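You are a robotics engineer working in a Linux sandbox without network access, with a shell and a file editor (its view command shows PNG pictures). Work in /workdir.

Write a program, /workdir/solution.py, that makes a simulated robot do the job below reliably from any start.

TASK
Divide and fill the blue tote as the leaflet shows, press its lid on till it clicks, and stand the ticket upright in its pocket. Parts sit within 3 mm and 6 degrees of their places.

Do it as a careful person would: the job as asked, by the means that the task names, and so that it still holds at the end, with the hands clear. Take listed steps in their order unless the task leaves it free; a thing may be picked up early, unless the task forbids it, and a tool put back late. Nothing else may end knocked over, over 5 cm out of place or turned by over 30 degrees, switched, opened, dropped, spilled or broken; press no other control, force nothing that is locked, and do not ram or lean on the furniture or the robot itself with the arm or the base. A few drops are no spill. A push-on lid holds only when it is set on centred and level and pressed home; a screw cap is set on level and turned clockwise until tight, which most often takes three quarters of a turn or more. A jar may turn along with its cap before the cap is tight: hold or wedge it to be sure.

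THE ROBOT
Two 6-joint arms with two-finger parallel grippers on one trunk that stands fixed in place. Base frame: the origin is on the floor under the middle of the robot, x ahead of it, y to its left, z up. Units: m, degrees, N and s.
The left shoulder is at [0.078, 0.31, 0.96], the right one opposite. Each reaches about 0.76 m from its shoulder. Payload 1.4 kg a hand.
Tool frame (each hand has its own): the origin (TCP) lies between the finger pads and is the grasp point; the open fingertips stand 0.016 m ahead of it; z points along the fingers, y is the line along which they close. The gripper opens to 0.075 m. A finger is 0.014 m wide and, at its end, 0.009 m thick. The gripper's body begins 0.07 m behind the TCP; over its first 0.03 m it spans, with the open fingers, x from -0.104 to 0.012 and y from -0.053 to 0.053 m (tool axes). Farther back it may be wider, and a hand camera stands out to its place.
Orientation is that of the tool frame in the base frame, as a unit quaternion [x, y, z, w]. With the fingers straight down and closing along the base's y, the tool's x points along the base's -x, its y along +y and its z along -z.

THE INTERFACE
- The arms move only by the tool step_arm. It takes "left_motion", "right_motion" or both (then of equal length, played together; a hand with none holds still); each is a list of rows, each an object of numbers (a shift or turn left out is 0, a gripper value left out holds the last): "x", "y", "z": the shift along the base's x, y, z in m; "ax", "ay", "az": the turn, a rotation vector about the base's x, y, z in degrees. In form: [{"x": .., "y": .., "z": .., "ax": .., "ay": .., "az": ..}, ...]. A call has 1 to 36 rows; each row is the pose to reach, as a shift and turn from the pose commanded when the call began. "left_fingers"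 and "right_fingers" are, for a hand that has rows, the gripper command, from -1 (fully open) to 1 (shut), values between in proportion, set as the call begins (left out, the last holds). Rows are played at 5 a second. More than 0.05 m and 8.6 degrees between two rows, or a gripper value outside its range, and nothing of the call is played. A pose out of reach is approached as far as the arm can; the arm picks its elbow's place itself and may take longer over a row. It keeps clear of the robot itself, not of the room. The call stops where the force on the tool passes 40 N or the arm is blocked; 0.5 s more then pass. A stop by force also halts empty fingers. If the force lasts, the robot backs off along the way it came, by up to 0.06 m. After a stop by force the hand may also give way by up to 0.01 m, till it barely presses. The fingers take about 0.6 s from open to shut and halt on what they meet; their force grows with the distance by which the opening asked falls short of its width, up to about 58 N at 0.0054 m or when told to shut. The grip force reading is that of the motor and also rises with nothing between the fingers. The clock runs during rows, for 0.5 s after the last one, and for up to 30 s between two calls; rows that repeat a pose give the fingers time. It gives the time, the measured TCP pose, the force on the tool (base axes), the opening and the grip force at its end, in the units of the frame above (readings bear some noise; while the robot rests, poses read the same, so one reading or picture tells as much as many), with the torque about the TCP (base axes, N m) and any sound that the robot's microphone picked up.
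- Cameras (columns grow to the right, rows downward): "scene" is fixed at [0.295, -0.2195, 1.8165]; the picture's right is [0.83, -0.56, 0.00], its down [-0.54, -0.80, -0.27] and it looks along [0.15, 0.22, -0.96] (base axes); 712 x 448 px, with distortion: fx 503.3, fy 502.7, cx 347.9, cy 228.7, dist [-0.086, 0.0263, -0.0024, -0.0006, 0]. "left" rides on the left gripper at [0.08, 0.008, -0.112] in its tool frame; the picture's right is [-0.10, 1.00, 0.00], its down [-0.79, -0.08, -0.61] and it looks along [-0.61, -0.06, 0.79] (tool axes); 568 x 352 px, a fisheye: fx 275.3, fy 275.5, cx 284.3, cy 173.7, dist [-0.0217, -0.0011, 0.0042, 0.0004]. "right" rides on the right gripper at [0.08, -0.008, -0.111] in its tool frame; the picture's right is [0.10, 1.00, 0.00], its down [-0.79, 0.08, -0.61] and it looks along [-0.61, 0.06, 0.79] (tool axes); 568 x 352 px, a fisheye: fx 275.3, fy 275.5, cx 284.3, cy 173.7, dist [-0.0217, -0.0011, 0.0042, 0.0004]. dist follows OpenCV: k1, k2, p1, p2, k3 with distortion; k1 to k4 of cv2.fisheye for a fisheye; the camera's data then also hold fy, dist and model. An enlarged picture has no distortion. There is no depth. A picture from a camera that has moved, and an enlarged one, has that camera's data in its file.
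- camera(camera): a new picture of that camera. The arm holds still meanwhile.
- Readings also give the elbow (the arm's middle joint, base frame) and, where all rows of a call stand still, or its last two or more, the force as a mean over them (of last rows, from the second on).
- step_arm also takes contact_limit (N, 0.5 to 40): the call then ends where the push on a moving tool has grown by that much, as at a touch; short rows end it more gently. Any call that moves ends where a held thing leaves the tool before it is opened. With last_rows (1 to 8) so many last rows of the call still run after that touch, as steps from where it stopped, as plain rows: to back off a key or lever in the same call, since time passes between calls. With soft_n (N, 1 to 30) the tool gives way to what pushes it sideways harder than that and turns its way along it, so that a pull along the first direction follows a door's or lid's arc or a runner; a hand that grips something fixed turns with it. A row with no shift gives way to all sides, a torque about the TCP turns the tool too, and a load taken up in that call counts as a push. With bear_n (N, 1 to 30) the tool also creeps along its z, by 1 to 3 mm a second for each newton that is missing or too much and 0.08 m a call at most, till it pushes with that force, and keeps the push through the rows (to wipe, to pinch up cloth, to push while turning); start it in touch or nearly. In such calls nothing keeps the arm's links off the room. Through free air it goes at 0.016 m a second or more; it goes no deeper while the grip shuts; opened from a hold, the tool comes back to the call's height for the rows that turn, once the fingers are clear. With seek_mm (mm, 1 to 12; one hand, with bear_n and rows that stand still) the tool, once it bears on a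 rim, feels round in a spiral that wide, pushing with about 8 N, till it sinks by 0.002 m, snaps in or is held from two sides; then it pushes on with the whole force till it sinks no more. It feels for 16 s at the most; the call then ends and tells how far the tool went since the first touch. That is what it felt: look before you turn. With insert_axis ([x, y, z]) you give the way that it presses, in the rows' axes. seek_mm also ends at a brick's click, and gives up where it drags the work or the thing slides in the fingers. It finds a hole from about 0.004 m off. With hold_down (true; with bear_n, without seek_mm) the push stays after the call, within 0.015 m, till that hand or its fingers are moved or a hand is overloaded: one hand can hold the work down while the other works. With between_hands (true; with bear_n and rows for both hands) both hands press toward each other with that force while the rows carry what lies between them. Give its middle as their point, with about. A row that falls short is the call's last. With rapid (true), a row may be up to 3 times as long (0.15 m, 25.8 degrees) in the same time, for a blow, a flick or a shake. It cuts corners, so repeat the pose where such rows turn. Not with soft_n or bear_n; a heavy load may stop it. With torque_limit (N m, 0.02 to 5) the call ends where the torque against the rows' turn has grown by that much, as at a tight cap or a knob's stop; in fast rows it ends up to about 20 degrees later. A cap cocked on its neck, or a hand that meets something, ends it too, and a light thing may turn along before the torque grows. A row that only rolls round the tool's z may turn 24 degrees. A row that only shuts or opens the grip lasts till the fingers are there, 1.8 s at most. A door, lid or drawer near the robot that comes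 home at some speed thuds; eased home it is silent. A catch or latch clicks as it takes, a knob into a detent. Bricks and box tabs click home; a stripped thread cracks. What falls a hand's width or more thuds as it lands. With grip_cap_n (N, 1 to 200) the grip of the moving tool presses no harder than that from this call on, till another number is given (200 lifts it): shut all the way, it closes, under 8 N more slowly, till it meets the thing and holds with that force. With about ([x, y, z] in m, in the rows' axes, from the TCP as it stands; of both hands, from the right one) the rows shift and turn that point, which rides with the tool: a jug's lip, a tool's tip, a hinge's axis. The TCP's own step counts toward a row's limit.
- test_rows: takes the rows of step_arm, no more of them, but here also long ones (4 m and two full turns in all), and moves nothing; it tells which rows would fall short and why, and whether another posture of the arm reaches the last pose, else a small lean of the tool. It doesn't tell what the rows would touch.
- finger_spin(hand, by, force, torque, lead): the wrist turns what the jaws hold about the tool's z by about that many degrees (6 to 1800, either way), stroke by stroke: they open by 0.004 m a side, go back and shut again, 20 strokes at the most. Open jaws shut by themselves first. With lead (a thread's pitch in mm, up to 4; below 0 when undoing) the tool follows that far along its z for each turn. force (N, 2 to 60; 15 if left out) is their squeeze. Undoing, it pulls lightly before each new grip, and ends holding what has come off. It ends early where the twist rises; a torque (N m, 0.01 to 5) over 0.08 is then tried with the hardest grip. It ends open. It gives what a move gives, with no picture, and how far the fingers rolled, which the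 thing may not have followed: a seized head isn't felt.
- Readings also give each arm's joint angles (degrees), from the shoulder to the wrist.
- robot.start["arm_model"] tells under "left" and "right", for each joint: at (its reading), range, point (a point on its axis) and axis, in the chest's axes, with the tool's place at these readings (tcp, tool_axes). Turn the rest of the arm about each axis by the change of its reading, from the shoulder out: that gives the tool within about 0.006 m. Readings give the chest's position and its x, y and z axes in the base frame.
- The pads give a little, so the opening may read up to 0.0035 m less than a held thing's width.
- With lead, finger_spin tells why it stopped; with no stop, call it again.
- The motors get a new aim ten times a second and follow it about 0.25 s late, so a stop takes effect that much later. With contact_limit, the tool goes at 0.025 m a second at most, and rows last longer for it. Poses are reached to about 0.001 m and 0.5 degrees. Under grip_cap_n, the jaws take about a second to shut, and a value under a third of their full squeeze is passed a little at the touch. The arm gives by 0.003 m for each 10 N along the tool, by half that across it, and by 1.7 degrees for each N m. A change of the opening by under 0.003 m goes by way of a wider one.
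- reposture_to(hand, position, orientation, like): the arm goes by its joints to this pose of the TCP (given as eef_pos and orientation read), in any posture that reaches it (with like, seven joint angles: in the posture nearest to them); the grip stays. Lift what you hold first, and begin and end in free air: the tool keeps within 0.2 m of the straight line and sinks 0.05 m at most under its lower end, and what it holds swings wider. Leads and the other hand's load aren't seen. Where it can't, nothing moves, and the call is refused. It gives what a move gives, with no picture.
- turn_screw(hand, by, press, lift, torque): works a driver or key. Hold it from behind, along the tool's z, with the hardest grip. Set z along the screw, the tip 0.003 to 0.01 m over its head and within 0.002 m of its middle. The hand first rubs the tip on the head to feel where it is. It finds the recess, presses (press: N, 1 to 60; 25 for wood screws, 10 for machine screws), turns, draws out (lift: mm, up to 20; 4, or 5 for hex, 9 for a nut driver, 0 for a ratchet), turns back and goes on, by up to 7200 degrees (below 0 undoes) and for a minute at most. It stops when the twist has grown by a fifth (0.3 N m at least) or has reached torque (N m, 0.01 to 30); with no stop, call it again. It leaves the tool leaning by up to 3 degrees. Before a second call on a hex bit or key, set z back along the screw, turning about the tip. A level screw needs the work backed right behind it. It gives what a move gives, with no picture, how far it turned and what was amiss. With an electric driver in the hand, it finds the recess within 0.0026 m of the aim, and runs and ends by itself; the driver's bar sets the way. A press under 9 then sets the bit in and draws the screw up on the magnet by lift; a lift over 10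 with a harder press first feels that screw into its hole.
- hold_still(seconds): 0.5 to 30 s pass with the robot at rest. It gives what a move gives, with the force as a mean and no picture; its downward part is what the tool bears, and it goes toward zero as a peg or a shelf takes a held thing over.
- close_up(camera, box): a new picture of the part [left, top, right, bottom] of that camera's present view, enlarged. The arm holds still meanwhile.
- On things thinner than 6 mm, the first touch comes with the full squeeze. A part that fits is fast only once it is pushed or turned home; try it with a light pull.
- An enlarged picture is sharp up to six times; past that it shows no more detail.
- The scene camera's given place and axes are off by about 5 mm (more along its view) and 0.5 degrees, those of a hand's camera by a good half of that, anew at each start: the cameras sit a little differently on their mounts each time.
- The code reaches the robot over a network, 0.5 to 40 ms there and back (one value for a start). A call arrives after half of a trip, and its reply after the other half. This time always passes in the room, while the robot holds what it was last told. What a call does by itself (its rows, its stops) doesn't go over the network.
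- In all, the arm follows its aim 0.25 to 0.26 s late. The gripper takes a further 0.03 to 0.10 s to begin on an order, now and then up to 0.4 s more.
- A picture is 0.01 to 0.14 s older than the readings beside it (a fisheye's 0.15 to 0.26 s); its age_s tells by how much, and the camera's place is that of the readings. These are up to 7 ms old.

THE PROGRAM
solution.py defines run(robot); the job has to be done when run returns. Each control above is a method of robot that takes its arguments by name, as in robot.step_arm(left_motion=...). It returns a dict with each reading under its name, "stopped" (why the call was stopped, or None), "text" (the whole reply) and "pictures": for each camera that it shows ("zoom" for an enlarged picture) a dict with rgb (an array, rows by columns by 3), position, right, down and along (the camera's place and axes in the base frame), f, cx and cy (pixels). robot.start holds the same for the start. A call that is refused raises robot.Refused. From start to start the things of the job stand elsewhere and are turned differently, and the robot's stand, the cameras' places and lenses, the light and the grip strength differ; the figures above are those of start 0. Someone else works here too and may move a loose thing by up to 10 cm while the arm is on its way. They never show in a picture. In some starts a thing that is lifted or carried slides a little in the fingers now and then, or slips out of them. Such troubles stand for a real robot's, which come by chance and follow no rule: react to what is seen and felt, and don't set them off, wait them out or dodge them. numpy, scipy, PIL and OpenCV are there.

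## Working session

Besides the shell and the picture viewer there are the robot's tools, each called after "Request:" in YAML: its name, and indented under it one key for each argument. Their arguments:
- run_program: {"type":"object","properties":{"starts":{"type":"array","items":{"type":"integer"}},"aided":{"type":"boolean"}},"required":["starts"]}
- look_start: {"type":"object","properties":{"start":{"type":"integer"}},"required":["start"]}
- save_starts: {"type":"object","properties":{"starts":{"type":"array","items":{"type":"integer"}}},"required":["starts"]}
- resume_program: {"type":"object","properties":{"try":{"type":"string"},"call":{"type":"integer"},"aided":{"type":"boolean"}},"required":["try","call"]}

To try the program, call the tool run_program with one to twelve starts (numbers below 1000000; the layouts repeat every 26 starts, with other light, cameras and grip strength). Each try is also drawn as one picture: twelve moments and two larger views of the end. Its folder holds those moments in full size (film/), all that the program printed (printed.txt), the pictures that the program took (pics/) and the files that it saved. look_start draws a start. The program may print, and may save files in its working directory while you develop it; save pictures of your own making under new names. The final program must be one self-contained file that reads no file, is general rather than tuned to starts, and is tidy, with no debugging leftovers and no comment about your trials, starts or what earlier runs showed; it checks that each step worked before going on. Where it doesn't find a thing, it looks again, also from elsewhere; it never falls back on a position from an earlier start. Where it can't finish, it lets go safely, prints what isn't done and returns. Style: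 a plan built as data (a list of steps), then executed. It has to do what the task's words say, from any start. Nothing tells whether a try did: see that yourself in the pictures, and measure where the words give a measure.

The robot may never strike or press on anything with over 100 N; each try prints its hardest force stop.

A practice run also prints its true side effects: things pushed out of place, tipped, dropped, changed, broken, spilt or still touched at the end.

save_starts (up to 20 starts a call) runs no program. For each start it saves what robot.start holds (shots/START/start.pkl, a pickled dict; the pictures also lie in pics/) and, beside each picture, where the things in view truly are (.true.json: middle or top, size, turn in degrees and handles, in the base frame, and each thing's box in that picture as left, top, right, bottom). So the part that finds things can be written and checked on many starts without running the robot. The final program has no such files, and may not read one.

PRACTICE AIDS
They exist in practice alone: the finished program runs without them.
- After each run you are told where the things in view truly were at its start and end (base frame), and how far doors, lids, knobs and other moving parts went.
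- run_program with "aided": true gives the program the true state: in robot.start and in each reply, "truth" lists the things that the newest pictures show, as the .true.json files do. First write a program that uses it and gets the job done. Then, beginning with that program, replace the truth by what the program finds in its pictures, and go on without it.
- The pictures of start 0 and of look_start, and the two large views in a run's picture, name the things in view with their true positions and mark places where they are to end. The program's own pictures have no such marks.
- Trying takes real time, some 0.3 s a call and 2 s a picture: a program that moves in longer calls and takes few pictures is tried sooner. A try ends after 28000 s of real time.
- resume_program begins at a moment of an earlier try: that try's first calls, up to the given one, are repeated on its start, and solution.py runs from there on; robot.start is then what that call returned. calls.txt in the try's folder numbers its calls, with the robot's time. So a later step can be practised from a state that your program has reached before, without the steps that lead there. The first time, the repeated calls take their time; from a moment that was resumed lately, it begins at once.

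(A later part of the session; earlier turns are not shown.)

```bash
cd /workdir/dev && cat src/e_arm.py src/f_world.py src/g_scene.py
```

```text
# ---------------------------------------------------------------- moving the arms

OPEN, FULL_FORCE = 75.0, 200
ROW_SHIFT, ROW_TURN = 42.0, 7.5
RUN_UP = np.array([1.5, 0, 2.0, 0, 2.0, 2.5])
SLACK = np.array([0, 1.1, 1.1, 0.9, 0, 0])
OVERRUN = np.array([5, 2, 4, 2, 2, 3])


class Trouble(Exception):
    """A step didn't go as it should."""


class Arm:
    """One arm. Its poses are those that the camera calibration takes for the true ones."""

    def __init__(self, robot, side):
        self.robot, self.side, self.sign = robot, side, 1 if side == "left" else -1
        self.lens = robot.start["pictures"][side]
        self.offset, self.heard = np.zeros(6), ""
        self.read(robot.start)
        self.aim = forward(self.sign, self.q)
        camera = shift(*1000 * np.array(self.lens["position"]))
        camera[:3, :3] = Rotation.from_matrix(np.transpose([self.lens[k] for k in ("right", "down", "along")])).as_matrix()
        tool = shift(*1000 * np.array(robot.start[side + "_eef_pos"]))
        tool[:3, :3] = Rotation.from_quat(robot.start[side + "_orientation"]).as_matrix()
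        self.mount = self.nominal_mount = inverse(tool) @ camera
        self.target = self.pose

    def read(self, reply):
        self.reply, self.q = reply, np.delete(reply[self.side + "_joint angles"], 2)
        self.heard += str(reply.get("heard", ""))
        self.width = 1000 * reply[self.side + "_width"]

    @property
    def pose(self):
        return forward(self.sign, self.q + self.offset)

    def eye_at(self, q):
        return forward(self.sign, q + self.offset) @ self.mount

    def joints(self, pose):
        return backward(self.sign, pose) - self.offset

    def margin(self, pose):
        """How many degrees the nearest joint stays from the end of its range."""
        q = self.joints(pose)
        return min((q - JOINT_LOW).min(), (JOINT_HIGH - q).min())

    def radial(self, point):
        return bearing(point[:3] - arm_base(self.sign))

    def within_reach(self, pose):
        """The pose, drawn towards the shoulder as far as the elbow needs."""
        way = turn("z", self.radial(pose[:, 3]))[:3, 0]
        for _ in range(100):
            q = self.joints(pose)
            if q[2] < JOINT_LOW[2]:
                pose = shift(*-3 * way) @ pose
            elif q[3] > JOINT_HIGH[3] - 2:
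                pose = shift(*-2 * way[:2], -2) @ pose
            else:
                break
        return pose

    def play(self, path, width=None, **options):
        """Send a list of joint positions as rows; tell whether they were all played."""
        path = list(np.clip(path, JOINT_LOW - OVERRUN, JOINT_HIGH + OVERRUN))
        poses = [forward(self.sign, q) for start, end in zip([backward(self.sign, self.aim)] + path, path)
                 for q in self.rows_to(start, end, ROW_SHIFT + 5)]
        if width is not None:
            options[self.side + "_fingers"] = float(np.clip(1 - 2 * width / OPEN, -1, 1))
        for first in range(0, len(poses), 20):
            rows = [dict(zip(("x", "y", "z", "ax", "ay", "az"),
                             map(float, np.r_[(pose - self.aim)[:3, 3] / 1000, untwist(pose @ inverse(self.aim))[3:]])))
                    for pose in poses[first:first + 20]]
            self.read(self.robot.step_arm(**{self.side + "_motion": rows}, **options))
            self.aim = poses[first + len(rows) - 1]
            if self.reply["stopped"] or any(words in self.reply["text"] for words in ("commanded pose now", "out of reach")):
                self.aim, self.target = forward(self.sign, self.q), self.pose
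                if self.reply["stopped"]:
                    raise Trouble(f"the {self.side} arm stopped: {self.reply['stopped']}")
                return False
        return True

    def rows_to(self, start, end, step=ROW_SHIFT):
        """Joint positions from `start` to `end`, evenly spaced, the height changing evenly too."""
        heights = forward(self.sign, start)[2, 3], forward(self.sign, end)[2, 3]
        for count in itertools.count(1):
            poses = [forward(self.sign, q) for q in np.linspace(start, end, count + 1)]
            moves = np.array([untwist(inverse(a) @ b) for a, b in zip(poses, poses[1:])])
            if np.linalg.norm(moves[:, :3], axis=1).max() <= step and np.linalg.norm(moves[:, 3:], axis=1).max() <= ROW_TURN:
                break
        return [backward(self.sign, shift(z=max(0, z - pose[2, 3])) @ pose).clip(JOINT_LOW - OVERRUN, JOINT_HIGH + OVERRUN)
                for pose, z in zip(poses, np.linspace(*heights, count + 1))][1:-1] + [end]

    def move(self, *poses, step=ROW_SHIFT, rest=0, **options):
        """Go through the poses, pausing for a row at each corner and for `rest` rows at the end."""
        path = [backward(self.sign, self.aim)]
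        for pose in poses:
            path += self.rows_to(path[-1], self.joints(pose), step)
            path.append(path[-1])
        self.target = poses[-1]
        return self.play(path[1:-1] + path[-1:] * rest, **options)

    def settle(self, pose, rise=30, **options):
        """Come down on a pose with every joint running its usual way, so that friction repeats."""
        end, above = self.joints(pose), self.joints(self.within_reach(shift(z=rise) @ pose))
        above[1] = min(above[1], end[1] - 2.3)
        outside = above - RUN_UP * np.where(end - above > -0.3, 1, -1)
        path = [backward(self.sign, self.aim)]
        if self.target[2, 3] < pose[2, 3] + rise - 5:
            lifted = self.within_reach(shift(z=pose[2, 3] + rise - self.target[2, 3]) @ self.target)
            path += self.rows_to(path[-1], self.joints(lifted))
            path.append(path[-1])
        path += self.rows_to(path[-1], outside) + [outside, (outside + above) / 2, above]
        path += self.rows_to(above, end, 11) + [end, end]
        self.target = pose
        if self.play(path[1:], **options) and np.linalg.norm((self.pose - pose)[:3, 3]) < 25:
            note("miss", self.q - end, end - above)
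            miss = untwist(inverse(self.aim) @ forward(self.sign, self.q))
            trust = np.clip(abs(miss) / [3, 3, 3, 1.2, 1.2, 1.2], 0.3, 0.8)
            self.aim = self.aim @ twist(trust * miss)

    def drag(self, pose):
        """Go to a pose against friction, adding to each joint's aim what it still falls short by."""
        end, extra = self.joints(pose), np.zeros(6)
        self.move(pose, step=5, rest=2)
        for _ in range(4):
            extra = np.clip(extra + 0.8 * (end - self.q), -6, 6)
            self.play([end + extra] * 3)

    def lift(self, height, **options):
        """Rise straight up: the joints first take up their slack, so that they all start together."""
        start = self.joints(self.target)
        self.target = self.within_reach(shift(z=height) @ self.target)
        low = self.joints(self.within_reach(shift(z=min(height, 25)) @ forward(self.sign, start + self.offset)))
        slack = SLACK * np.clip((low - start) / 0.5, -1, 1)
        path = [start] + self.rows_to(start, low, 9) + self.rows_to(low, self.joints(self.target), 25)
        return self.play([backward(self.sign, self.aim)] + [q + slack for q in path + path[-1:]], **options)

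    def pressing(self, pose, depth):
        """The joint positions that make the springy arm push straight down at a pose."""
        q = self.joints(pose)
        lever = np.array([forward(self.sign, q + step)[2, 3] - forward(self.sign, q)[2, 3] for step in np.eye(6)])
        return q - depth * lever / (lever @ lever)

    def grip(self, width, force=FULL_FORCE):
        """Move the fingers; the jolt of their meeting a thing can stop the call, which is then repeated."""
        for _ in range(2):
            with contextlib.suppress(Trouble):
                return self.play([backward(self.sign, self.aim)] * (3 if force == FULL_FORCE else 7), width, grip_cap_n=force)
        raise Trouble(f"the {self.side} fingers are hindered")

    def photograph(self, points):
        """An enlarged picture that holds the given points, as far as the camera sees them."""
        local = place(inverse(self.eye_at(self.q)), points)
        off_axis = np.hypot(local[:, 0], local[:, 1]) + 1e-9
        pixels = local[:, :2] * (self.lens["f"] * np.arctan2(off_axis, local[:, 2]) / off_axis)[:, None]
        pixels += self.lens["cx"], self.lens["cy"]
        low, high = pixels.min(0).clip([60, 0], [440, 190]), pixels.max(0).clip([120, 60], [508, 260])
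        box = [int(v) for v in np.r_[low, np.maximum(high, low + 60)]]
        return self.robot.close_up(camera=self.side, box=box)["pictures"]["zoom"]

    def viewpoint(self, point, distance, heading, tilt, lean=0.0):
        """The tool pose from which the camera sees a point well clear of the fingers."""
        pose = pointing(heading, tilt, lean)
        return shift(*(point[:3] - place(pose @ self.mount, distance * np.array([0, -0.29, 0.96])))) @ pose


# ---------------------------------------------------------------- what stands where

class Thing:
    """A thing that stands by itself, or is fixed to a base: the rack, the tote or an arm."""

    def __init__(self, shape, pose, base=None):
        self.shape, self.name = shape, shape.name
        self.in_place, self.tries = False, 0
        self.put(pose, base)

    def put(self, pose, base=None):
        self.base, self.local = base, pose if base is None else inverse(base.pose) @ pose

    @property
    def pose(self):
        return self.local if self.base is None else self.base.pose @ self.local

    @property
    def position(self):
        return self.pose[:3, 3]


def alone(shape):
    return [(shape, np.eye(4))]


def levelled(pose, floor):
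    return standing(*pose[:2, 3], floor, bearing(pose[:, 0]))


def apart(first, second):
    return np.hypot(*(first - second)[:2, 3])


def clearance(points, bodies):
    """The least distance between some points and some (shape, pose) pairs, up to 30."""
    least = 30
    for shape, pose in bodies:
        local = (points - pose[:3, 3]) @ pose[:3, :3]
        near = local[:, 0]**2 + local[:, 1]**2 < (shape.span + least)**2
        if near.any():
            least = min(least, shape.distance(local[near]).min())
    return least


def calibrate(sightings):
    """Set the arms' joint offsets and camera mounts so that the sightings agree and stand level.

    A sighting is a view, the match found in it, the thing seen and the height it stands on.
    """
    arms = list({view.arm: 0 for view, _, _, _ in sightings})
    floors = {thing: floor for _, _, thing, floor in sightings}
    starts = {thing: levelled(thing.pose, floor) for thing, floor in floors.items()}
    play = np.array([0.25, 0.12, 0.12, 0.12, 0.15, 0.15])
    seen = []
    for view, match, thing, _ in sightings:
        relative = inverse(view.eye) @ match.pose
        sway = np.transpose([untwist(inverse(match.pose) @ view.arm.eye_at(view.q + step) @ relative) for step in np.diag(play)])
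        noise = 4 * np.linalg.inv(match.information) + sway @ sway.T + np.diag([0.3, 0.3, 0.3, 0.1, 0.1, 0.1])**2
        seen.append((view, relative, thing, np.linalg.inv(np.linalg.cholesky(noise))))
    spread = np.r_[np.tile([1.5] * 6 + [2.0] * 3 + [0.3] * 3, len(arms)),
                   np.ravel([[50, 50, 1.5, 0.8, 0.8, 20] if thing.shape is TOTE else [50, 50, 0.3, 0.1, 0.1, 20] for thing in starts])]

    def residuals(scaled):
        values = (scaled * spread).reshape(-1, 6)
        for arm, offset, mount in zip(arms, values[0::2], values[1::2]):
            arm.offset, arm.mount = offset, arm.nominal_mount @ twist(mount)
        poses = {thing: start @ twist(value) for (thing, start), value in zip(starts.items(), values[2 * len(arms):])}
        errors = [weight @ untwist(inverse(poses[thing]) @ view.eye @ relative) for view, relative, thing, weight in seen]
        for thing, pose in poses.items():
            thing.put(pose)
        return np.concatenate([error / (1 + error @ error / 25)**0.25 for error in errors] + [scaled])

    errors = residuals(least_squares(residuals, np.zeros(len(spread)), max_nfev=15).x)
    note("chi", np.linalg.norm(errors[:6 * len(seen)].reshape(-1, 6), axis=1), [arm.offset for arm in arms])


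AREA = np.array([[180.0, -520.0], [860.0, 580.0]])
ROUGH, NEAR, CLOSE = (5, 5, 10, 2.5, 2.5, 3), (6, 6, 4, 1, 1, 3), (2, 2, 2, 0.7, 0.7, 1)
RACK_FLOOR = TABLE + 6
RACKED = [(SHORT, 38), (SHORT, 76), (LONG, -38), (LONG, 0), (TICKET, -76)]
TUBES, PLATES = (SLEEVE, FERRULE, SPACER), (LONG, SHORT, TICKET)
ALL_ROUND = (0, 0, 290), (60, 15, 290), (0, 38, 320), (-60, 15, 290)


def around(point, size, height=30):
    return point[:3] + np.array(list(itertools.product((-size, size), (-size, size), (0, height))))


class Scene:
    """The two arms and what they have seen of the things on the table."""

    def __init__(self, robot):
        self.left, self.right = self.arms = Arm(robot, "left"), Arm(robot, "right")
        self.tote = self.lid = self.rack = self.berth = self.rack_home = None
        self.things = []
        self.lanes = itertools.cycle((200, 130, 270))

    def view(self, arm, points):
        return View(arm.photograph(points), arm, self.arms)

    def group(self, thing):
        """The shapes by which a thing is found, the one that gives the top face first."""
        parts = [(part.shape, part.local) for part in self.things if part.base is thing and thing is self.rack]
        return parts + alone(thing.shape) if len(parts) > 2 else alone(thing.shape) + parts

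    def others(self, thing):
        return [(other.shape, other.pose) for other in self.things
                if other is not thing and not (thing is self.rack and other.base is thing)]

    def park(self, arm):
        parked = shift(280, 380 * arm.sign, 1010) @ pointing(0)
        if apart(arm.target, parked) > 1:
            arm.move(arm.within_reach(shift(z=max(0, 930 - arm.target[2, 3])) @ arm.target), parked)

    def call(self, arm):
        """Make room for an arm."""
        self.park(self.right if arm is self.left else self.left)

    def sweep(self):
        """Pictures of the whole table from above, each time from other places."""
        views, sideways = [], next(self.lanes)
        for arm, (x, z, tilt, near, far) in itertools.product(self.arms, ((240, 1125, 2, 230, 520), (270, 1190, 22, 430, 800))):
            self.call(arm)
            pose = pointing(0, tilt)
            pose = shift(*np.array([x, sideways * arm.sign, z]) - (pose @ arm.mount)[:3, 3]) @ pose
            arm.settle(arm.within_reach(pose), rise=5, width=0)
            for sides in (-80, 260), (170, 520):
                views.append(self.view(arm, list(itertools.product((near, far), np.multiply(sides, arm.sign), [770]))))
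        return views

    def circle(self, arm, point, sides, size=95):
        """Pictures of a point from several sides, each given as a swing, a tilt and a distance; more slanted if it is far."""
        views = []
        self.call(arm)
        for swing, tilt, distance in sides:
            poses = [arm.viewpoint(point, distance + 2 * more, arm.radial(point) + swing, tilt + more) for more in range(0, 40, 5)]
            for pose in poses + [arm.within_reach(poses[0])]:
                if arm.margin(pose) >= 0 and pose[2, 3] > 880 and np.hypot(*(pose[:3, 3] - arm_base(arm.sign))[:2]) > 170:
                    arm.settle(pose, rise=15, width=0)
                    views.append(self.view(arm, around(point, size)))
                    break
        return views

    def spot(self, views, group, floor, area=AREA, others=()):
        """Every place where the views may show a group, as (view, match), the best first."""
        (shape, offset), found = group[0], []
        spread = (3, 3, 4, 1.5, 1.5, 5) if shape in TUBES else ROUGH
        for view in views:
            if tilt_of(offset) > 45:
                poses = view.search_toppled(shape, floor, area, 6)
            elif shape in TUBES:
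                poses = view.search(group, floor, area, [0], 1.5, 5)
            else:
                poses = view.search(group, floor, area, np.arange(0, 360 if shape in PLATES else 180, 5), 2.5, 2)
            for pose, flip in itertools.product(poses, (0, 180) if shape in (TOTE, CLOSED, RACK) else (0,)):
                found.append((view, view.fit(group, pose @ turn("z", flip), spread, others)))
        return sorted((pair for pair in found if pair[1].score > 0.4), key=lambda pair: -pair[1].merit)

    def confirm(self, views, thing, floor):
        """The sightings of the tote or the lid, one for a view, turned the way that the views favour."""
        group, others = alone(thing.shape), self.others(thing)
        found = self.spot(views, group, floor, thing.position[:2] + [[-120], [120]], others)
        found = {view: match for view, match in found[::-1]
                 if match.score > 0.72 and match.points > 200 and apart(match.pose, thing.pose) < 50}
        if not found:
            raise Trouble(f"the {thing.name} isn't seen clearly")

        def agreeing(lead):
            cosines = {view: match.pose[:3, 0] @ lead.pose[:3, 0] for view, match in found.items()}
            return [(view, match if cosines[view] > 0 else match.flipped()) for view, match in found.items() if abs(cosines[view]) > 0.98]

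        best = max(map(agreeing, found.values()), key=lambda pairs: sum(match.merit for _, match in pairs))
        votes = [view.fit(group, match.pose, CLOSE, others).score - view.fit(group, match.flipped().pose, CLOSE, others).score
                 for view, match in best]
        note("VOTES", thing.name, np.array(votes) * 100)
        best = [(view, match.flipped() if sum(votes) < 0 else match, thing, floor) for view, match in best]
        thing.put(best[0][1].pose)
        return best

    def note_tubes(self, views):
        """Take the standing tubes from the views, forgetting those noted before."""
        self.things = [thing for thing in self.things if thing.shape not in TUBES or thing.base]
        bodies = self.others(None)
        found = [(match.merit + 0.1 * (shape is SLEEVE), shape, view, match) for shape in TUBES
                 for view, match in self.spot(views, alone(shape), TABLE, AREA, bodies)
                 if match.points > 110 and match.merit > 0.3 and clearance([match.pose[:3, 3] + [0, 0, 10]], bodies) > 8]
        found.sort(key=lambda entry: -entry[0])
        while found:
            same = [entry for entry in found if apart(entry[3].pose, found[0][3].pose) < 28]
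            found = [entry for entry in found if entry not in same]
            shape = max(TUBES, key=lambda shape: sum(merit**3 for merit, kind, _, _ in same if kind is shape))
            if sum(thing.shape is shape for thing in self.things) < 3:
                poses = [match.pose for _, kind, _, match in same if kind is shape]
                self.things.append(Thing(shape, standing(*np.median(poses, 0)[:2, 3], TABLE)))

    def survey(self):
        """Find every thing, and calibrate the arms on the tote and the lid."""
        views = self.sweep()
        pairs = [(tote, lid) for (_, tote), (_, lid) in itertools.product(
            self.spot(views, alone(TOTE), MAT), self.spot(views, alone(LID), TABLE)) if apart(tote.pose, lid.pose) > 115]
        if not pairs:
            raise Trouble("the tote and its lid aren't in sight")
        tote, lid = max(pairs, key=lambda pair: pair[0].merit + pair[1].merit)
        self.tote, self.lid = self.things = [Thing(TOTE, levelled(tote.pose, MAT)), Thing(LID, levelled(lid.pose, TABLE))]
        close = []
        for arm in self.right, self.left:
            close += self.circle(arm, self.lid.position, [(0, 25, 300)]) + self.circle(arm, self.tote.position, ALL_ROUND)
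        calibrate(self.confirm(views + close, self.tote, MAT) + self.confirm(views + close, self.lid, TABLE))
        racks = self.spot(views, [(shape, shift(y=y)) for shape, y in RACKED] + alone(RACK), RACK_FLOOR, AREA, self.others(None))
        if not racks:
            raise Trouble("the rack with the dividers isn't in sight")
        self.rack = Thing(RACK, levelled(racks[0][1].pose, RACK_FLOOR))
        self.things += [self.rack] + [Thing(shape, self.rack.pose @ shift(y=y), self.rack) for shape, y in RACKED]
        self.berth, self.rack_home = self.tote.pose, self.rack.pose
        self.note_tubes(views)
        for _ in range(2):
            if sum(thing.shape in TUBES for thing in self.things) < 9:
                note("FEW", [thing.name for thing in self.things])
                views += self.sweep()
                self.note_tubes(views)
```

```bash
cd /workdir/dev && cat src/h_plan.py src/i_work.py
```

```text
# ---------------------------------------------------------------- choosing grips

RESERVE, TRUNK_RADIUS, AWKWARD = 8, 182, 30


class Hold:
    """Where the tool sits on a thing, how wide the thing is there, how far the fingers open and how hard they shut.

    The thing is let go `fall` above its goal.
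    """

    def __init__(self, pose, width, opening, cost=0.0, force=FULL_FORCE, fall=0.0):
        self.pose, self.width, self.opening, self.cost, self.force, self.fall = pose, width, opening, cost, force, fall


def tip_at(x, y, z, heading, tilt):
    """The tool pose that puts the middle of the fingertips at a point."""
    return shift(x, y, z) @ pointing(heading, tilt) @ shift(z=-16)


def holds(shape, toppled=False):
    """The ways to hold a thing; those of a toppled tube lean enough to stand it up."""
    if shape in TUBES:
        tilts = (-52, -45, 52, 58) if toppled else range(22, 60, 6)
        return [Hold(tip_at(6.5 * sine, 0, 46 + 3 * abs(sine) - deeper, 0, tilt), 2 * shape.radius, 2 * shape.radius + 22,
                     abs(tilt - 22) / 25 + AWKWARD * (tilt < 0) - deeper / 5, 16, max(0, deeper - 2))
                for tilt, sine in zip(tilts, np.sin(np.radians(tilts))) for deeper in (0, 8)]
    if shape is LID:
        return [Hold(tip_at(0, 0, 40, heading, tilt), width, min(width + 22, OPEN), cost + abs(tilt - 28) / 25)
                for heading, width, cost in ((90, 64, 0), (0, 12, 2)) for tilt in range(22, 56, 6)]
    if shape is TOTE:
        return [Hold(shift(x, y) @ turn("z", heading + flip) @ tip_at(-6, 0, 30, 0, 0), 4.6, 24)
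                for x, y, heading in ((0, 56, 0), (64.5, -5.5, 90), (-64.5, -5.5, 90)) for flip in (0, 180)]
    if shape is TICKET:
        return [Hold(tip_at(0, 3, 29, 90, 0), 64, OPEN)]
    middle, depth = (0, 15) if shape is LONG else (-5.5, 12)
    return [Hold(shift(middle) @ turn("z", flip) @ tip_at(-7 + tilt / 5, 0, shape.height - depth, 0, tilt),
                 3, 24, abs(tilt - 10) / 25) for flip in (0, 180) for tilt in range(-20, 50, 10)]


def symmetries(shape):
    return [turn("z", angle) for angle in range(0, 360, 15 if shape in TUBES else 180 if shape in (LONG, LID, TICKET) else 360)]


class Grip:
    """A way of taking a thing to a goal."""

    def __init__(self, cost, arm, thing, hold, start, end):
        self.cost, self.arm, self.thing, self.hold, self.start, self.end = cost, arm, thing, hold, start, end

    def is_firm(self):
        """Whether the opening suits the thing, the pads giving a little."""
        return max(self.hold.width - 4, 0.7) < self.arm.width < self.hold.width + 2


def effort(arm, pose, width, obstacles, reserve=0):
    """How awkward a tool pose is: infinite where it touches something or leaves less reach than `reserve`."""
    if abs(pose[2, 1]) > 0.2 or arm.margin(pose) < 0:
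        return np.inf
    beyond = place(turn("z", arm.radial(pose[:, 3])), [reserve, 0, 20])
    margin = min(arm.margin(pose), arm.margin(shift(*beyond) @ pose)) - reserve / 4
    if margin < 0:
        return np.inf
    points = place(pose, hand_points(width))
    room = min(14, points[:, 2].min() - TABLE, np.hypot(*points[points[:, 2] < 930, :2].T).min(initial=999) - TRUNK_RADIUS,
               clearance(points[points[:, 2] < 830], obstacles))
    return 6 / (margin + 4) + 16 / (room + 3) + abs(arm.joints(pose)[5]) / 150 if room > 0.8 else np.inf


def best_grip(arms, thing, goal, obstacles, reserve=0):
    """The easiest way for one of the arms to take a thing to a goal."""
    grips, ends, toppled = [], symmetries(thing.shape), tilt_of(thing.pose) > 45
    starts = ends + [way @ shift(z=thing.shape.height) @ turn("x", 180) for way in ends if toppled]
    for arm, hold in itertools.product(arms, holds(thing.shape, toppled)):
        picks = [effort(arm, thing.pose @ way @ hold.pose, hold.opening, obstacles, reserve) for way in starts]
        end = shift(z=hold.fall) @ goal
        puts = [effort(arm, end @ way @ hold.pose, hold.width + 3, obstacles) for way in ends] if min(picks) < np.inf else picks
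        grips.append(Grip(hold.cost + min(picks) + min(puts), arm, thing, hold, starts[np.argmin(picks)], ends[np.argmin(puts)]))
    return min(grips, key=lambda grip: grip.cost)


# ---------------------------------------------------------------- handling things

SURE = {TOTE: 0.6, CLOSED: 0.5, LID: 0.6, RACK: 0.45, LONG: 0.5, SHORT: 0.5, TICKET: 0.35, SLEEVE: 0.35, FERRULE: 0.35, SPACER: 0.35}
IN_HAND = (2, 1, 2, 0.3, 2, 0.4), (5, 2, 6, 0.3, 8, 0.4)
DRAWS = (12, 6), (20, 10), (28, 14), (36, 20)
FLOOR = 4.0
PLACES = {LONG: [shift(0, y, FLOOR) for y in (13, -24)], SHORT: [standing(x, 0, FLOOR, 90) for x in (-21.5, 21.5)],
          **{tube: [shift(x, y, FLOOR) for x in (0, -43, 43)] for tube, y in zip(TUBES, (34.5, -5.5, -40))}}


def corners(thing, margin=14):
    shape = thing.shape
    low, high = ([-shape.radius] * 2 + [0], [shape.radius] * 2 + [60]) if shape in TUBES else (shape.low.min(0), shape.high.max(0))
    return place(thing.pose, list(itertools.product(*zip(np.subtract(low, margin), np.add(high, margin)))))


class Worker(Scene):
    """Picks things up and sets them down, looking before each touch."""
    grip = None

    def refit(self, view, thing, *spreads):
        """Update a thing from a view, trying the spreads in turn; tell whether it was seen."""
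        for spread in spreads:
            match = view.fit(self.group(thing), thing.pose, spread, self.others(thing))
            if thing is self.rack and match.score > 0.35:
                match = self.refit_rack(view, match)
            if match.score > SURE[thing.shape] and match.points > 45:
                thing.put(match.pose, thing.base)
                return True
        return False

    def refit_rack(self, view, match):
        """Better a match of the rack by seeing how each plate sits and leans in its slot."""
        rack = self.rack
        for _ in range(2):
            rack.put(match.pose)
            for part in self.things:
                if part.base is rack:
                    self.refit(view, part, (1.5, 0.1, 0.02, 3, 0.02, 0.02))
            match = view.fit(self.group(rack), levelled(rack.pose, rack.position[2]), CLOSE, self.others(rack))
        return match

    def refit_held(self, view):
        """See how the held thing sits: square to the pads, along which it can slide and turn."""
        thing, hold = self.grip.thing, self.grip.hold.pose
        thing.local = twist(untwist(thing.local @ hold) * [1, 1, 1, 0, 1, 0]) @ inverse(hold)
        order = [1, 0, 2, 4, 3, 5] if abs(hold[0, 1]) > 0.7 else slice(None)
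        return self.grip.is_firm() and self.refit(view, thing, *np.array(IN_HAND)[:, order])

    def traces(self, views, thing, area):
        """Where the views may show a thing at rest, as (match, pose); a tube may have toppled."""
        others = [(other.shape, other.pose) for other in self.things if thing not in (other, other.base)]
        rests = [(self.group(thing), np.eye(4), MAT if thing is self.tote else RACK_FLOOR if thing is self.rack else TABLE)]
        if thing.shape in TUBES:
            rests += [([(thing.shape, thing.shape.toppled)], thing.shape.toppled, floor) for floor in (TABLE, MAT + 42)]
        if thing is self.lid:
            rests += [(alone(LID), np.eye(4), MAT + 42)]
        for group, offset, floor in rests:
            for _, match in self.spot(views, group, floor, area, others):
                pose = match.pose if thing in (self.tote, self.lid) else levelled(match.pose, floor) @ offset
                turned = thing in (self.tote, self.rack) and pose[:3, 0] @ thing.pose[:3, 0] < 0
                afloat = floor > RACK_FLOOR and apart(match.pose, self.tote.pose) > 85 or abs(match.pose[2, 3] - floor) > 20
                if match.score > max(SURE[thing.shape], 0.45) and match.points > 90 and not turned and not afloat:
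                    if clearance(place(pose, [[0, 0, 45 if thing is self.lid else thing.shape.height / 2]]), others) > 8:
                        yield match, pose

    def find(self, arm, thing):
        """Look for a thing that isn't where it was, from one side after another and at last all over the table."""
        found = []
        for side in ALL_ROUND:
            found += self.traces(self.circle(arm, thing.position, [side], 150), thing, thing.position[:2] + [[-200], [200]])
            if any(match.score > SURE[thing.shape] + 0.2 and match.points > 140 for match, _ in found):
                break
        found = found or list(self.traces(self.sweep(), thing, AREA))
        if not found:
            raise Trouble(f"the {thing.name} can't be found")
        _, pose = max(found, key=lambda trace: trace[0].merit)
        note("FOUND", thing.name, pose[:3, 3], (pose - thing.pose)[:3, 3], round(tilt_of(pose)), [(round(m.score, 2), m.points) for m, _ in found])
        if thing.shape in TUBES and tilt_of(pose) < 45 and np.abs(place(inverse(self.tote.pose), pose[:3, 3])[:2]).max() < 55:
            thing.put(self.tote.pose @ levelled(inverse(self.tote.pose) @ pose, FLOOR), self.tote)
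        else:
            thing.put(pose)

    def hover(self, arm, stand, target, heights, tolerance, width=None, rise=35):
        """Bring the tool to `target(height)`, which depends on `stand`, till the camera sees it there."""
        stage, held = 0, self.grip and self.grip.thing
        for _ in range(8):
            arm.settle(arm.within_reach(target(heights[stage])), rise, width=width if stage or held else 0)
            view = self.view(arm, np.vstack([corners(thing) for thing in (stand, held) if thing]))
            if held and not (self.refit_held(view) or stage and self.grip.is_firm()):
                raise Trouble(f"the {held.name} isn't seen in the fingers")
            if not self.refit(view, stand, NEAR):
                self.find(arm, stand)
                raise Trouble(f"the {stand.name} wasn't where it had been")
            point = held.local if held else shift(z=16)
            wanted, reached = arm.within_reach(target(heights[stage])) @ point, arm.pose @ point
            error, off = untwist(inverse(wanted) @ reached), apart(wanted, reached)
            note("hover", stand.name, error)
            if stage and off < tolerance and np.abs(error[3:]).max() < 1.5 * tolerance:
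                break
            stage = int(off < 15)
        if not stage or off > 2 * tolerance + 1 or arm.margin(target(0)) < -4:
            raise Trouble(f"the hand doesn't come to rest over the {stand.name}")

    def fetch(self, grip):
        """Line the fingers up over a thing and grip it."""
        arm, thing, hold = grip.arm, grip.thing, grip.hold

        def gripped():
            """The thing's pose once the fingers have shut: they set a leaning divider straight."""
            racked = thing.base is self.rack and thing.shape is not TICKET
            return self.rack.pose @ levelled(thing.local, 0) if racked else thing.pose

        thing.put(thing.pose @ grip.start, thing.base)
        self.call(arm)
        self.hover(arm, thing.base or thing, lambda z: shift(z=z) @ gripped() @ hold.pose, (60, 28), 2.0, hold.opening)
        arm.move(gripped() @ hold.pose, step=10, rest=2)
        note("down", untwist(inverse(arm.target) @ arm.pose))
        arm.grip(0, hold.force)
        note("width", arm.width)
        if not grip.is_firm():
            arm.grip(hold.opening)
            arm.lift(70)
            raise Trouble(f"the fingers missed the {thing.name}")
        thing.put(gripped(), arm)
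        thing.local[1, 3] = 0 if thing is not self.tote else thing.local[1, 3]
        self.grip = grip

    def release(self, gap, base=None):
        arm, thing = self.grip.arm, self.grip.thing
        self.grip = None
        thing.put(thing.pose, base)
        arm.grip(min(arm.width + gap, OPEN))
        arm.lift(70)

    def easiest(self, shape, goal):
        """The best grip on any thing of a shape that isn't in its place yet; one that is in the tote comes first."""
        loose = [thing for thing in self.things if thing.shape is shape and not thing.in_place]
        if not loose:
            self.note_tubes(self.sweep())
            raise Trouble(f"a {shape.name} is missing")
        loose = [thing for thing in loose if thing.base is self.tote] or loose
        return min((best_grip(self.arms, thing, self.tote.pose @ goal, self.others(thing)) for thing in loose),
                   key=lambda grip: (grip.cost, grip.thing.position[0]))

    def take(self, shape, goal):
        """Pick up the handiest thing of a shape, unless one is held; return the arm, the thing and its goal."""
        if not self.grip:
            grip = self.easiest(shape, goal)
            if grip.cost > AWKWARD and shape in TUBES + (LID,):
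                self.relay(grip.thing, self.tote.pose @ goal, self.others(grip.thing))
                grip = self.easiest(shape, goal)
            if grip.cost == np.inf:
                raise Trouble(f"the {shape.name} is out of reach")
            note("TAKE", shape.name, grip.arm.side, round(180 - tilt_of(grip.hold.pose)), round(grip.cost, 1))
            racked = grip.thing.base is self.rack
            self.fetch(grip)
            if racked:
                self.draw_rack()
            grip.arm.lift(85)
        return self.grip.arm, self.grip.thing, goal @ self.grip.end

    def drawn_racks(self):
        """Poses of the rack a little nearer than it first stood."""
        return [self.rack_home @ shift(y=-way) @ turn("z", sense * angle) for way, angle in DRAWS for sense in (-1, 1)]

    def short_cost(self, rack, tote):
        """How hard it is to take the short dividers that are left from the rack to the tote, at those poses."""
        others = [(other.shape, other.pose) for other in self.things if other.base is None and other not in (self.rack, self.tote)]
        if clearance(place(rack, RACK.top_edge()[0]), others + [(TOTE, tote)]) < 3:
            return np.inf
        others += [(RACK, rack), (TOTE, tote)] + [(LONG, tote @ goal) for goal in PLACES[LONG]]
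        return max((best_grip([self.left], Thing(SHORT, rack @ levelled(part.local, 0)), tote @ goal, others, RESERVE).cost
                    for part in self.things if part.base is self.rack and part.shape is SHORT for goal in PLACES[SHORT]), default=0)

    def draw_rack(self):
        """Draw the rack a little nearer by the gripped divider, if those behind it are hard to reach."""
        arm, rack = self.grip.arm, self.rack
        places = [levelled(pose, rack.position[2]) for pose in [rack.pose] + self.drawn_racks()]
        choice = np.argmin([max(self.short_cost(pose, self.tote.pose), 6) for pose in places])
        if choice:
            note("DRAW", choice, np.array([self.short_cost(pose, self.tote.pose) for pose in places]))
            in_hand = inverse(arm.pose) @ rack.pose
            arm.drag(places[choice] @ inverse(places[0]) @ arm.pose)
            note("DRAW", untwist(inverse(places[choice]) @ arm.pose @ in_hand))
            rack.put(levelled(arm.pose @ in_hand, rack.position[2]))

    def free_spots(self, thing):
        """Places among the other things where a thing can stand on the table, the nearest first."""
        about = np.array([other.position for other in self.things if other.base is None] + [self.berth[:3, 3] + [90, -250, 0]])
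        spots = [standing(x, y, TABLE, bearing(thing.pose[:, 0])) for x in np.arange(self.berth[0, 3], about[:, 0].max(), 20)
                 for y in np.arange(about[:, 1].min(), about[:, 1].max(), 20)]
        rim = thing.shape.top_edge()[0] * [1, 1, 0.2]
        for spot in sorted(spots, key=lambda spot: apart(spot, thing.pose))[:400]:
            if clearance(place(spot, rim), self.others(thing)) > 25 and (thing is self.lid or apart(spot, self.berth) > 160):
                yield spot

    def relay(self, thing, goal, later):
        """Set a thing that no grip takes to its goal on the nearest free spot from which one easily does, among the `later` bodies."""
        others, ways = self.others(thing), []
        for spot in self.free_spots(thing):
            grip = best_grip(self.arms, thing, spot, others)
            if grip.cost < np.inf:
                onward = best_grip(self.arms, Thing(thing.shape, spot), goal, later, 2 * RESERVE)
                ways.append((onward.cost + grip.cost / 10, grip, spot))
                if onward.cost < 5.5 or len(ways) > 40:
                    break
        cost, grip, spot = min(ways, key=lambda way: way[0], default=(np.inf, None, None))
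        if cost == np.inf:
            raise Trouble(f"the {thing.name} is out of reach")
        note("RELAY", thing.name, thing.position, spot[:3, 3], grip.arm.side, round(180 - tilt_of(grip.hold.pose)))
        self.fetch(grip)
        grip.arm.lift(85)
        self.set_down(spot @ grip.end)

    def set_down(self, spot):
        """Stand the held thing on the table."""
        arm, thing = self.grip.arm, self.grip.thing
        arm.settle(shift(z=40) @ spot @ inverse(thing.local), 45)
        self.refit_held(self.view(arm, corners(thing)))
        arm.settle(shift(z=20) @ spot @ inverse(thing.local), 30)
        arm.move(shift(z=-3) @ spot @ inverse(thing.local), step=7, rest=2)
        self.release(18)
        thing.put(levelled(thing.pose, TABLE))

    def offset(self, thing, goal):
        return untwist(inverse(self.tote.pose @ goal) @ thing.pose)

    def line_up(self, goal, heights, tolerance=1.0, rise=35):
        arm, thing = self.grip.arm, self.grip.thing
        self.hover(arm, self.tote, lambda z: self.tote.pose @ shift(z=z) @ goal @ inverse(thing.local), heights, tolerance, rise=rise)

    def guide(self, poses, swing=0.0):
        """Lead the held thing through poses in the tote's frame, the first joint pulling `swing` degrees aside."""
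        arm, thing = self.grip.arm, self.grip.thing
        poses = [self.tote.pose @ pose @ inverse(thing.local) for pose in poses]
        arm.target = poses[-1]
        arm.play([arm.joints(pose) + [swing, 0, 0, 0, 0, 0] for pose in poses + poses[-1:] * 2])

    def lower(self, goal, path):
        """Lower the held thing along (x, y, z) steps from its goal; tell the height that it got to."""
        arm, thing = self.grip.arm, self.grip.thing
        self.guide([goal @ shift(*step) for step in path])
        note("lower", path[-1][2], self.offset(thing, goal), arm.reply[arm.side + "_ft_force"])
        return self.offset(thing, goal)[2]

    def sink(self, goal, heights, ahead=0.0):
        """Lower the held thing to one height after another, each step steered against the stray of the last."""
        steer = np.zeros(3)
        for z in heights:
            wanted = np.array([ahead if z < 30 else ahead / 2, 0, z])
            self.lower(goal, [wanted + steer])
            yield z, self.offset(self.grip.thing, goal)
            steer = np.clip(steer + [0.65, 0.55, 0.4] * (wanted - self.offset(self.grip.thing, goal)[:3]), [-4, -4, -9], 4)

    def slide_in(self, mouth, bias, heights, rise=35):
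        """A plate comes down a little to one end of its slot and slides along till that end drops in too."""
        outward = (inverse(self.tote.pose @ mouth) @ turn("z", self.grip.arm.radial(self.tote.position)))[:2, :2]
        along, inward = np.array([np.sign(outward[0] @ [1, -1]), 0]), np.array([0, -outward[1, 0]])
        slide = (-1.2, 0, 5), (-1.2, 0.5, 0.5), (0.3, 1, -0.5), (1.8, 1, -1.5), (1.8, 0.5, -5), (0.6, 0, -8)
        self.line_up(mouth @ shift(*(bias - 1.2) * along), heights, rise=rise)
        return self.lower(mouth, [(*(bias + x) * along + y * inward, z) for x, y, z in slide])

    def recover(self):
        """Rise clear after a trouble, and look for a thing that has left the fingers."""
        for arm in self.arms:
            if arm.pose[2, 3] < 860:
                if 0.7 < arm.width < 8 and not self.grip:
                    arm.grip(arm.width + 12)
                arm.lift(865 - arm.pose[2, 3])
        if self.grip:
            self.grip.arm.grip(0, self.grip.hold.force)
            if not self.grip.is_firm():
                arm, thing, self.grip = self.grip.arm, self.grip.thing, None
                note("DROP", thing.name, thing.position, place(inverse(self.tote.pose), thing.position))
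                thing.put(levelled(thing.pose, TABLE))
                self.find(arm, thing)

    def withdraw(self):
        """Set down whatever is still held, and take both hands away."""
        if self.grip:
            arm, thing = self.grip.arm, self.grip.thing
            spots = (spot @ way for spot in self.free_spots(thing) for way in symmetries(thing.shape))
            self.set_down(next((spot for spot in spots if arm.margin(shift(z=40) @ spot @ inverse(thing.local)) > 0),
                               self.tote.pose @ shift(z=44)))
        for arm in self.arms:
            self.park(arm)
```

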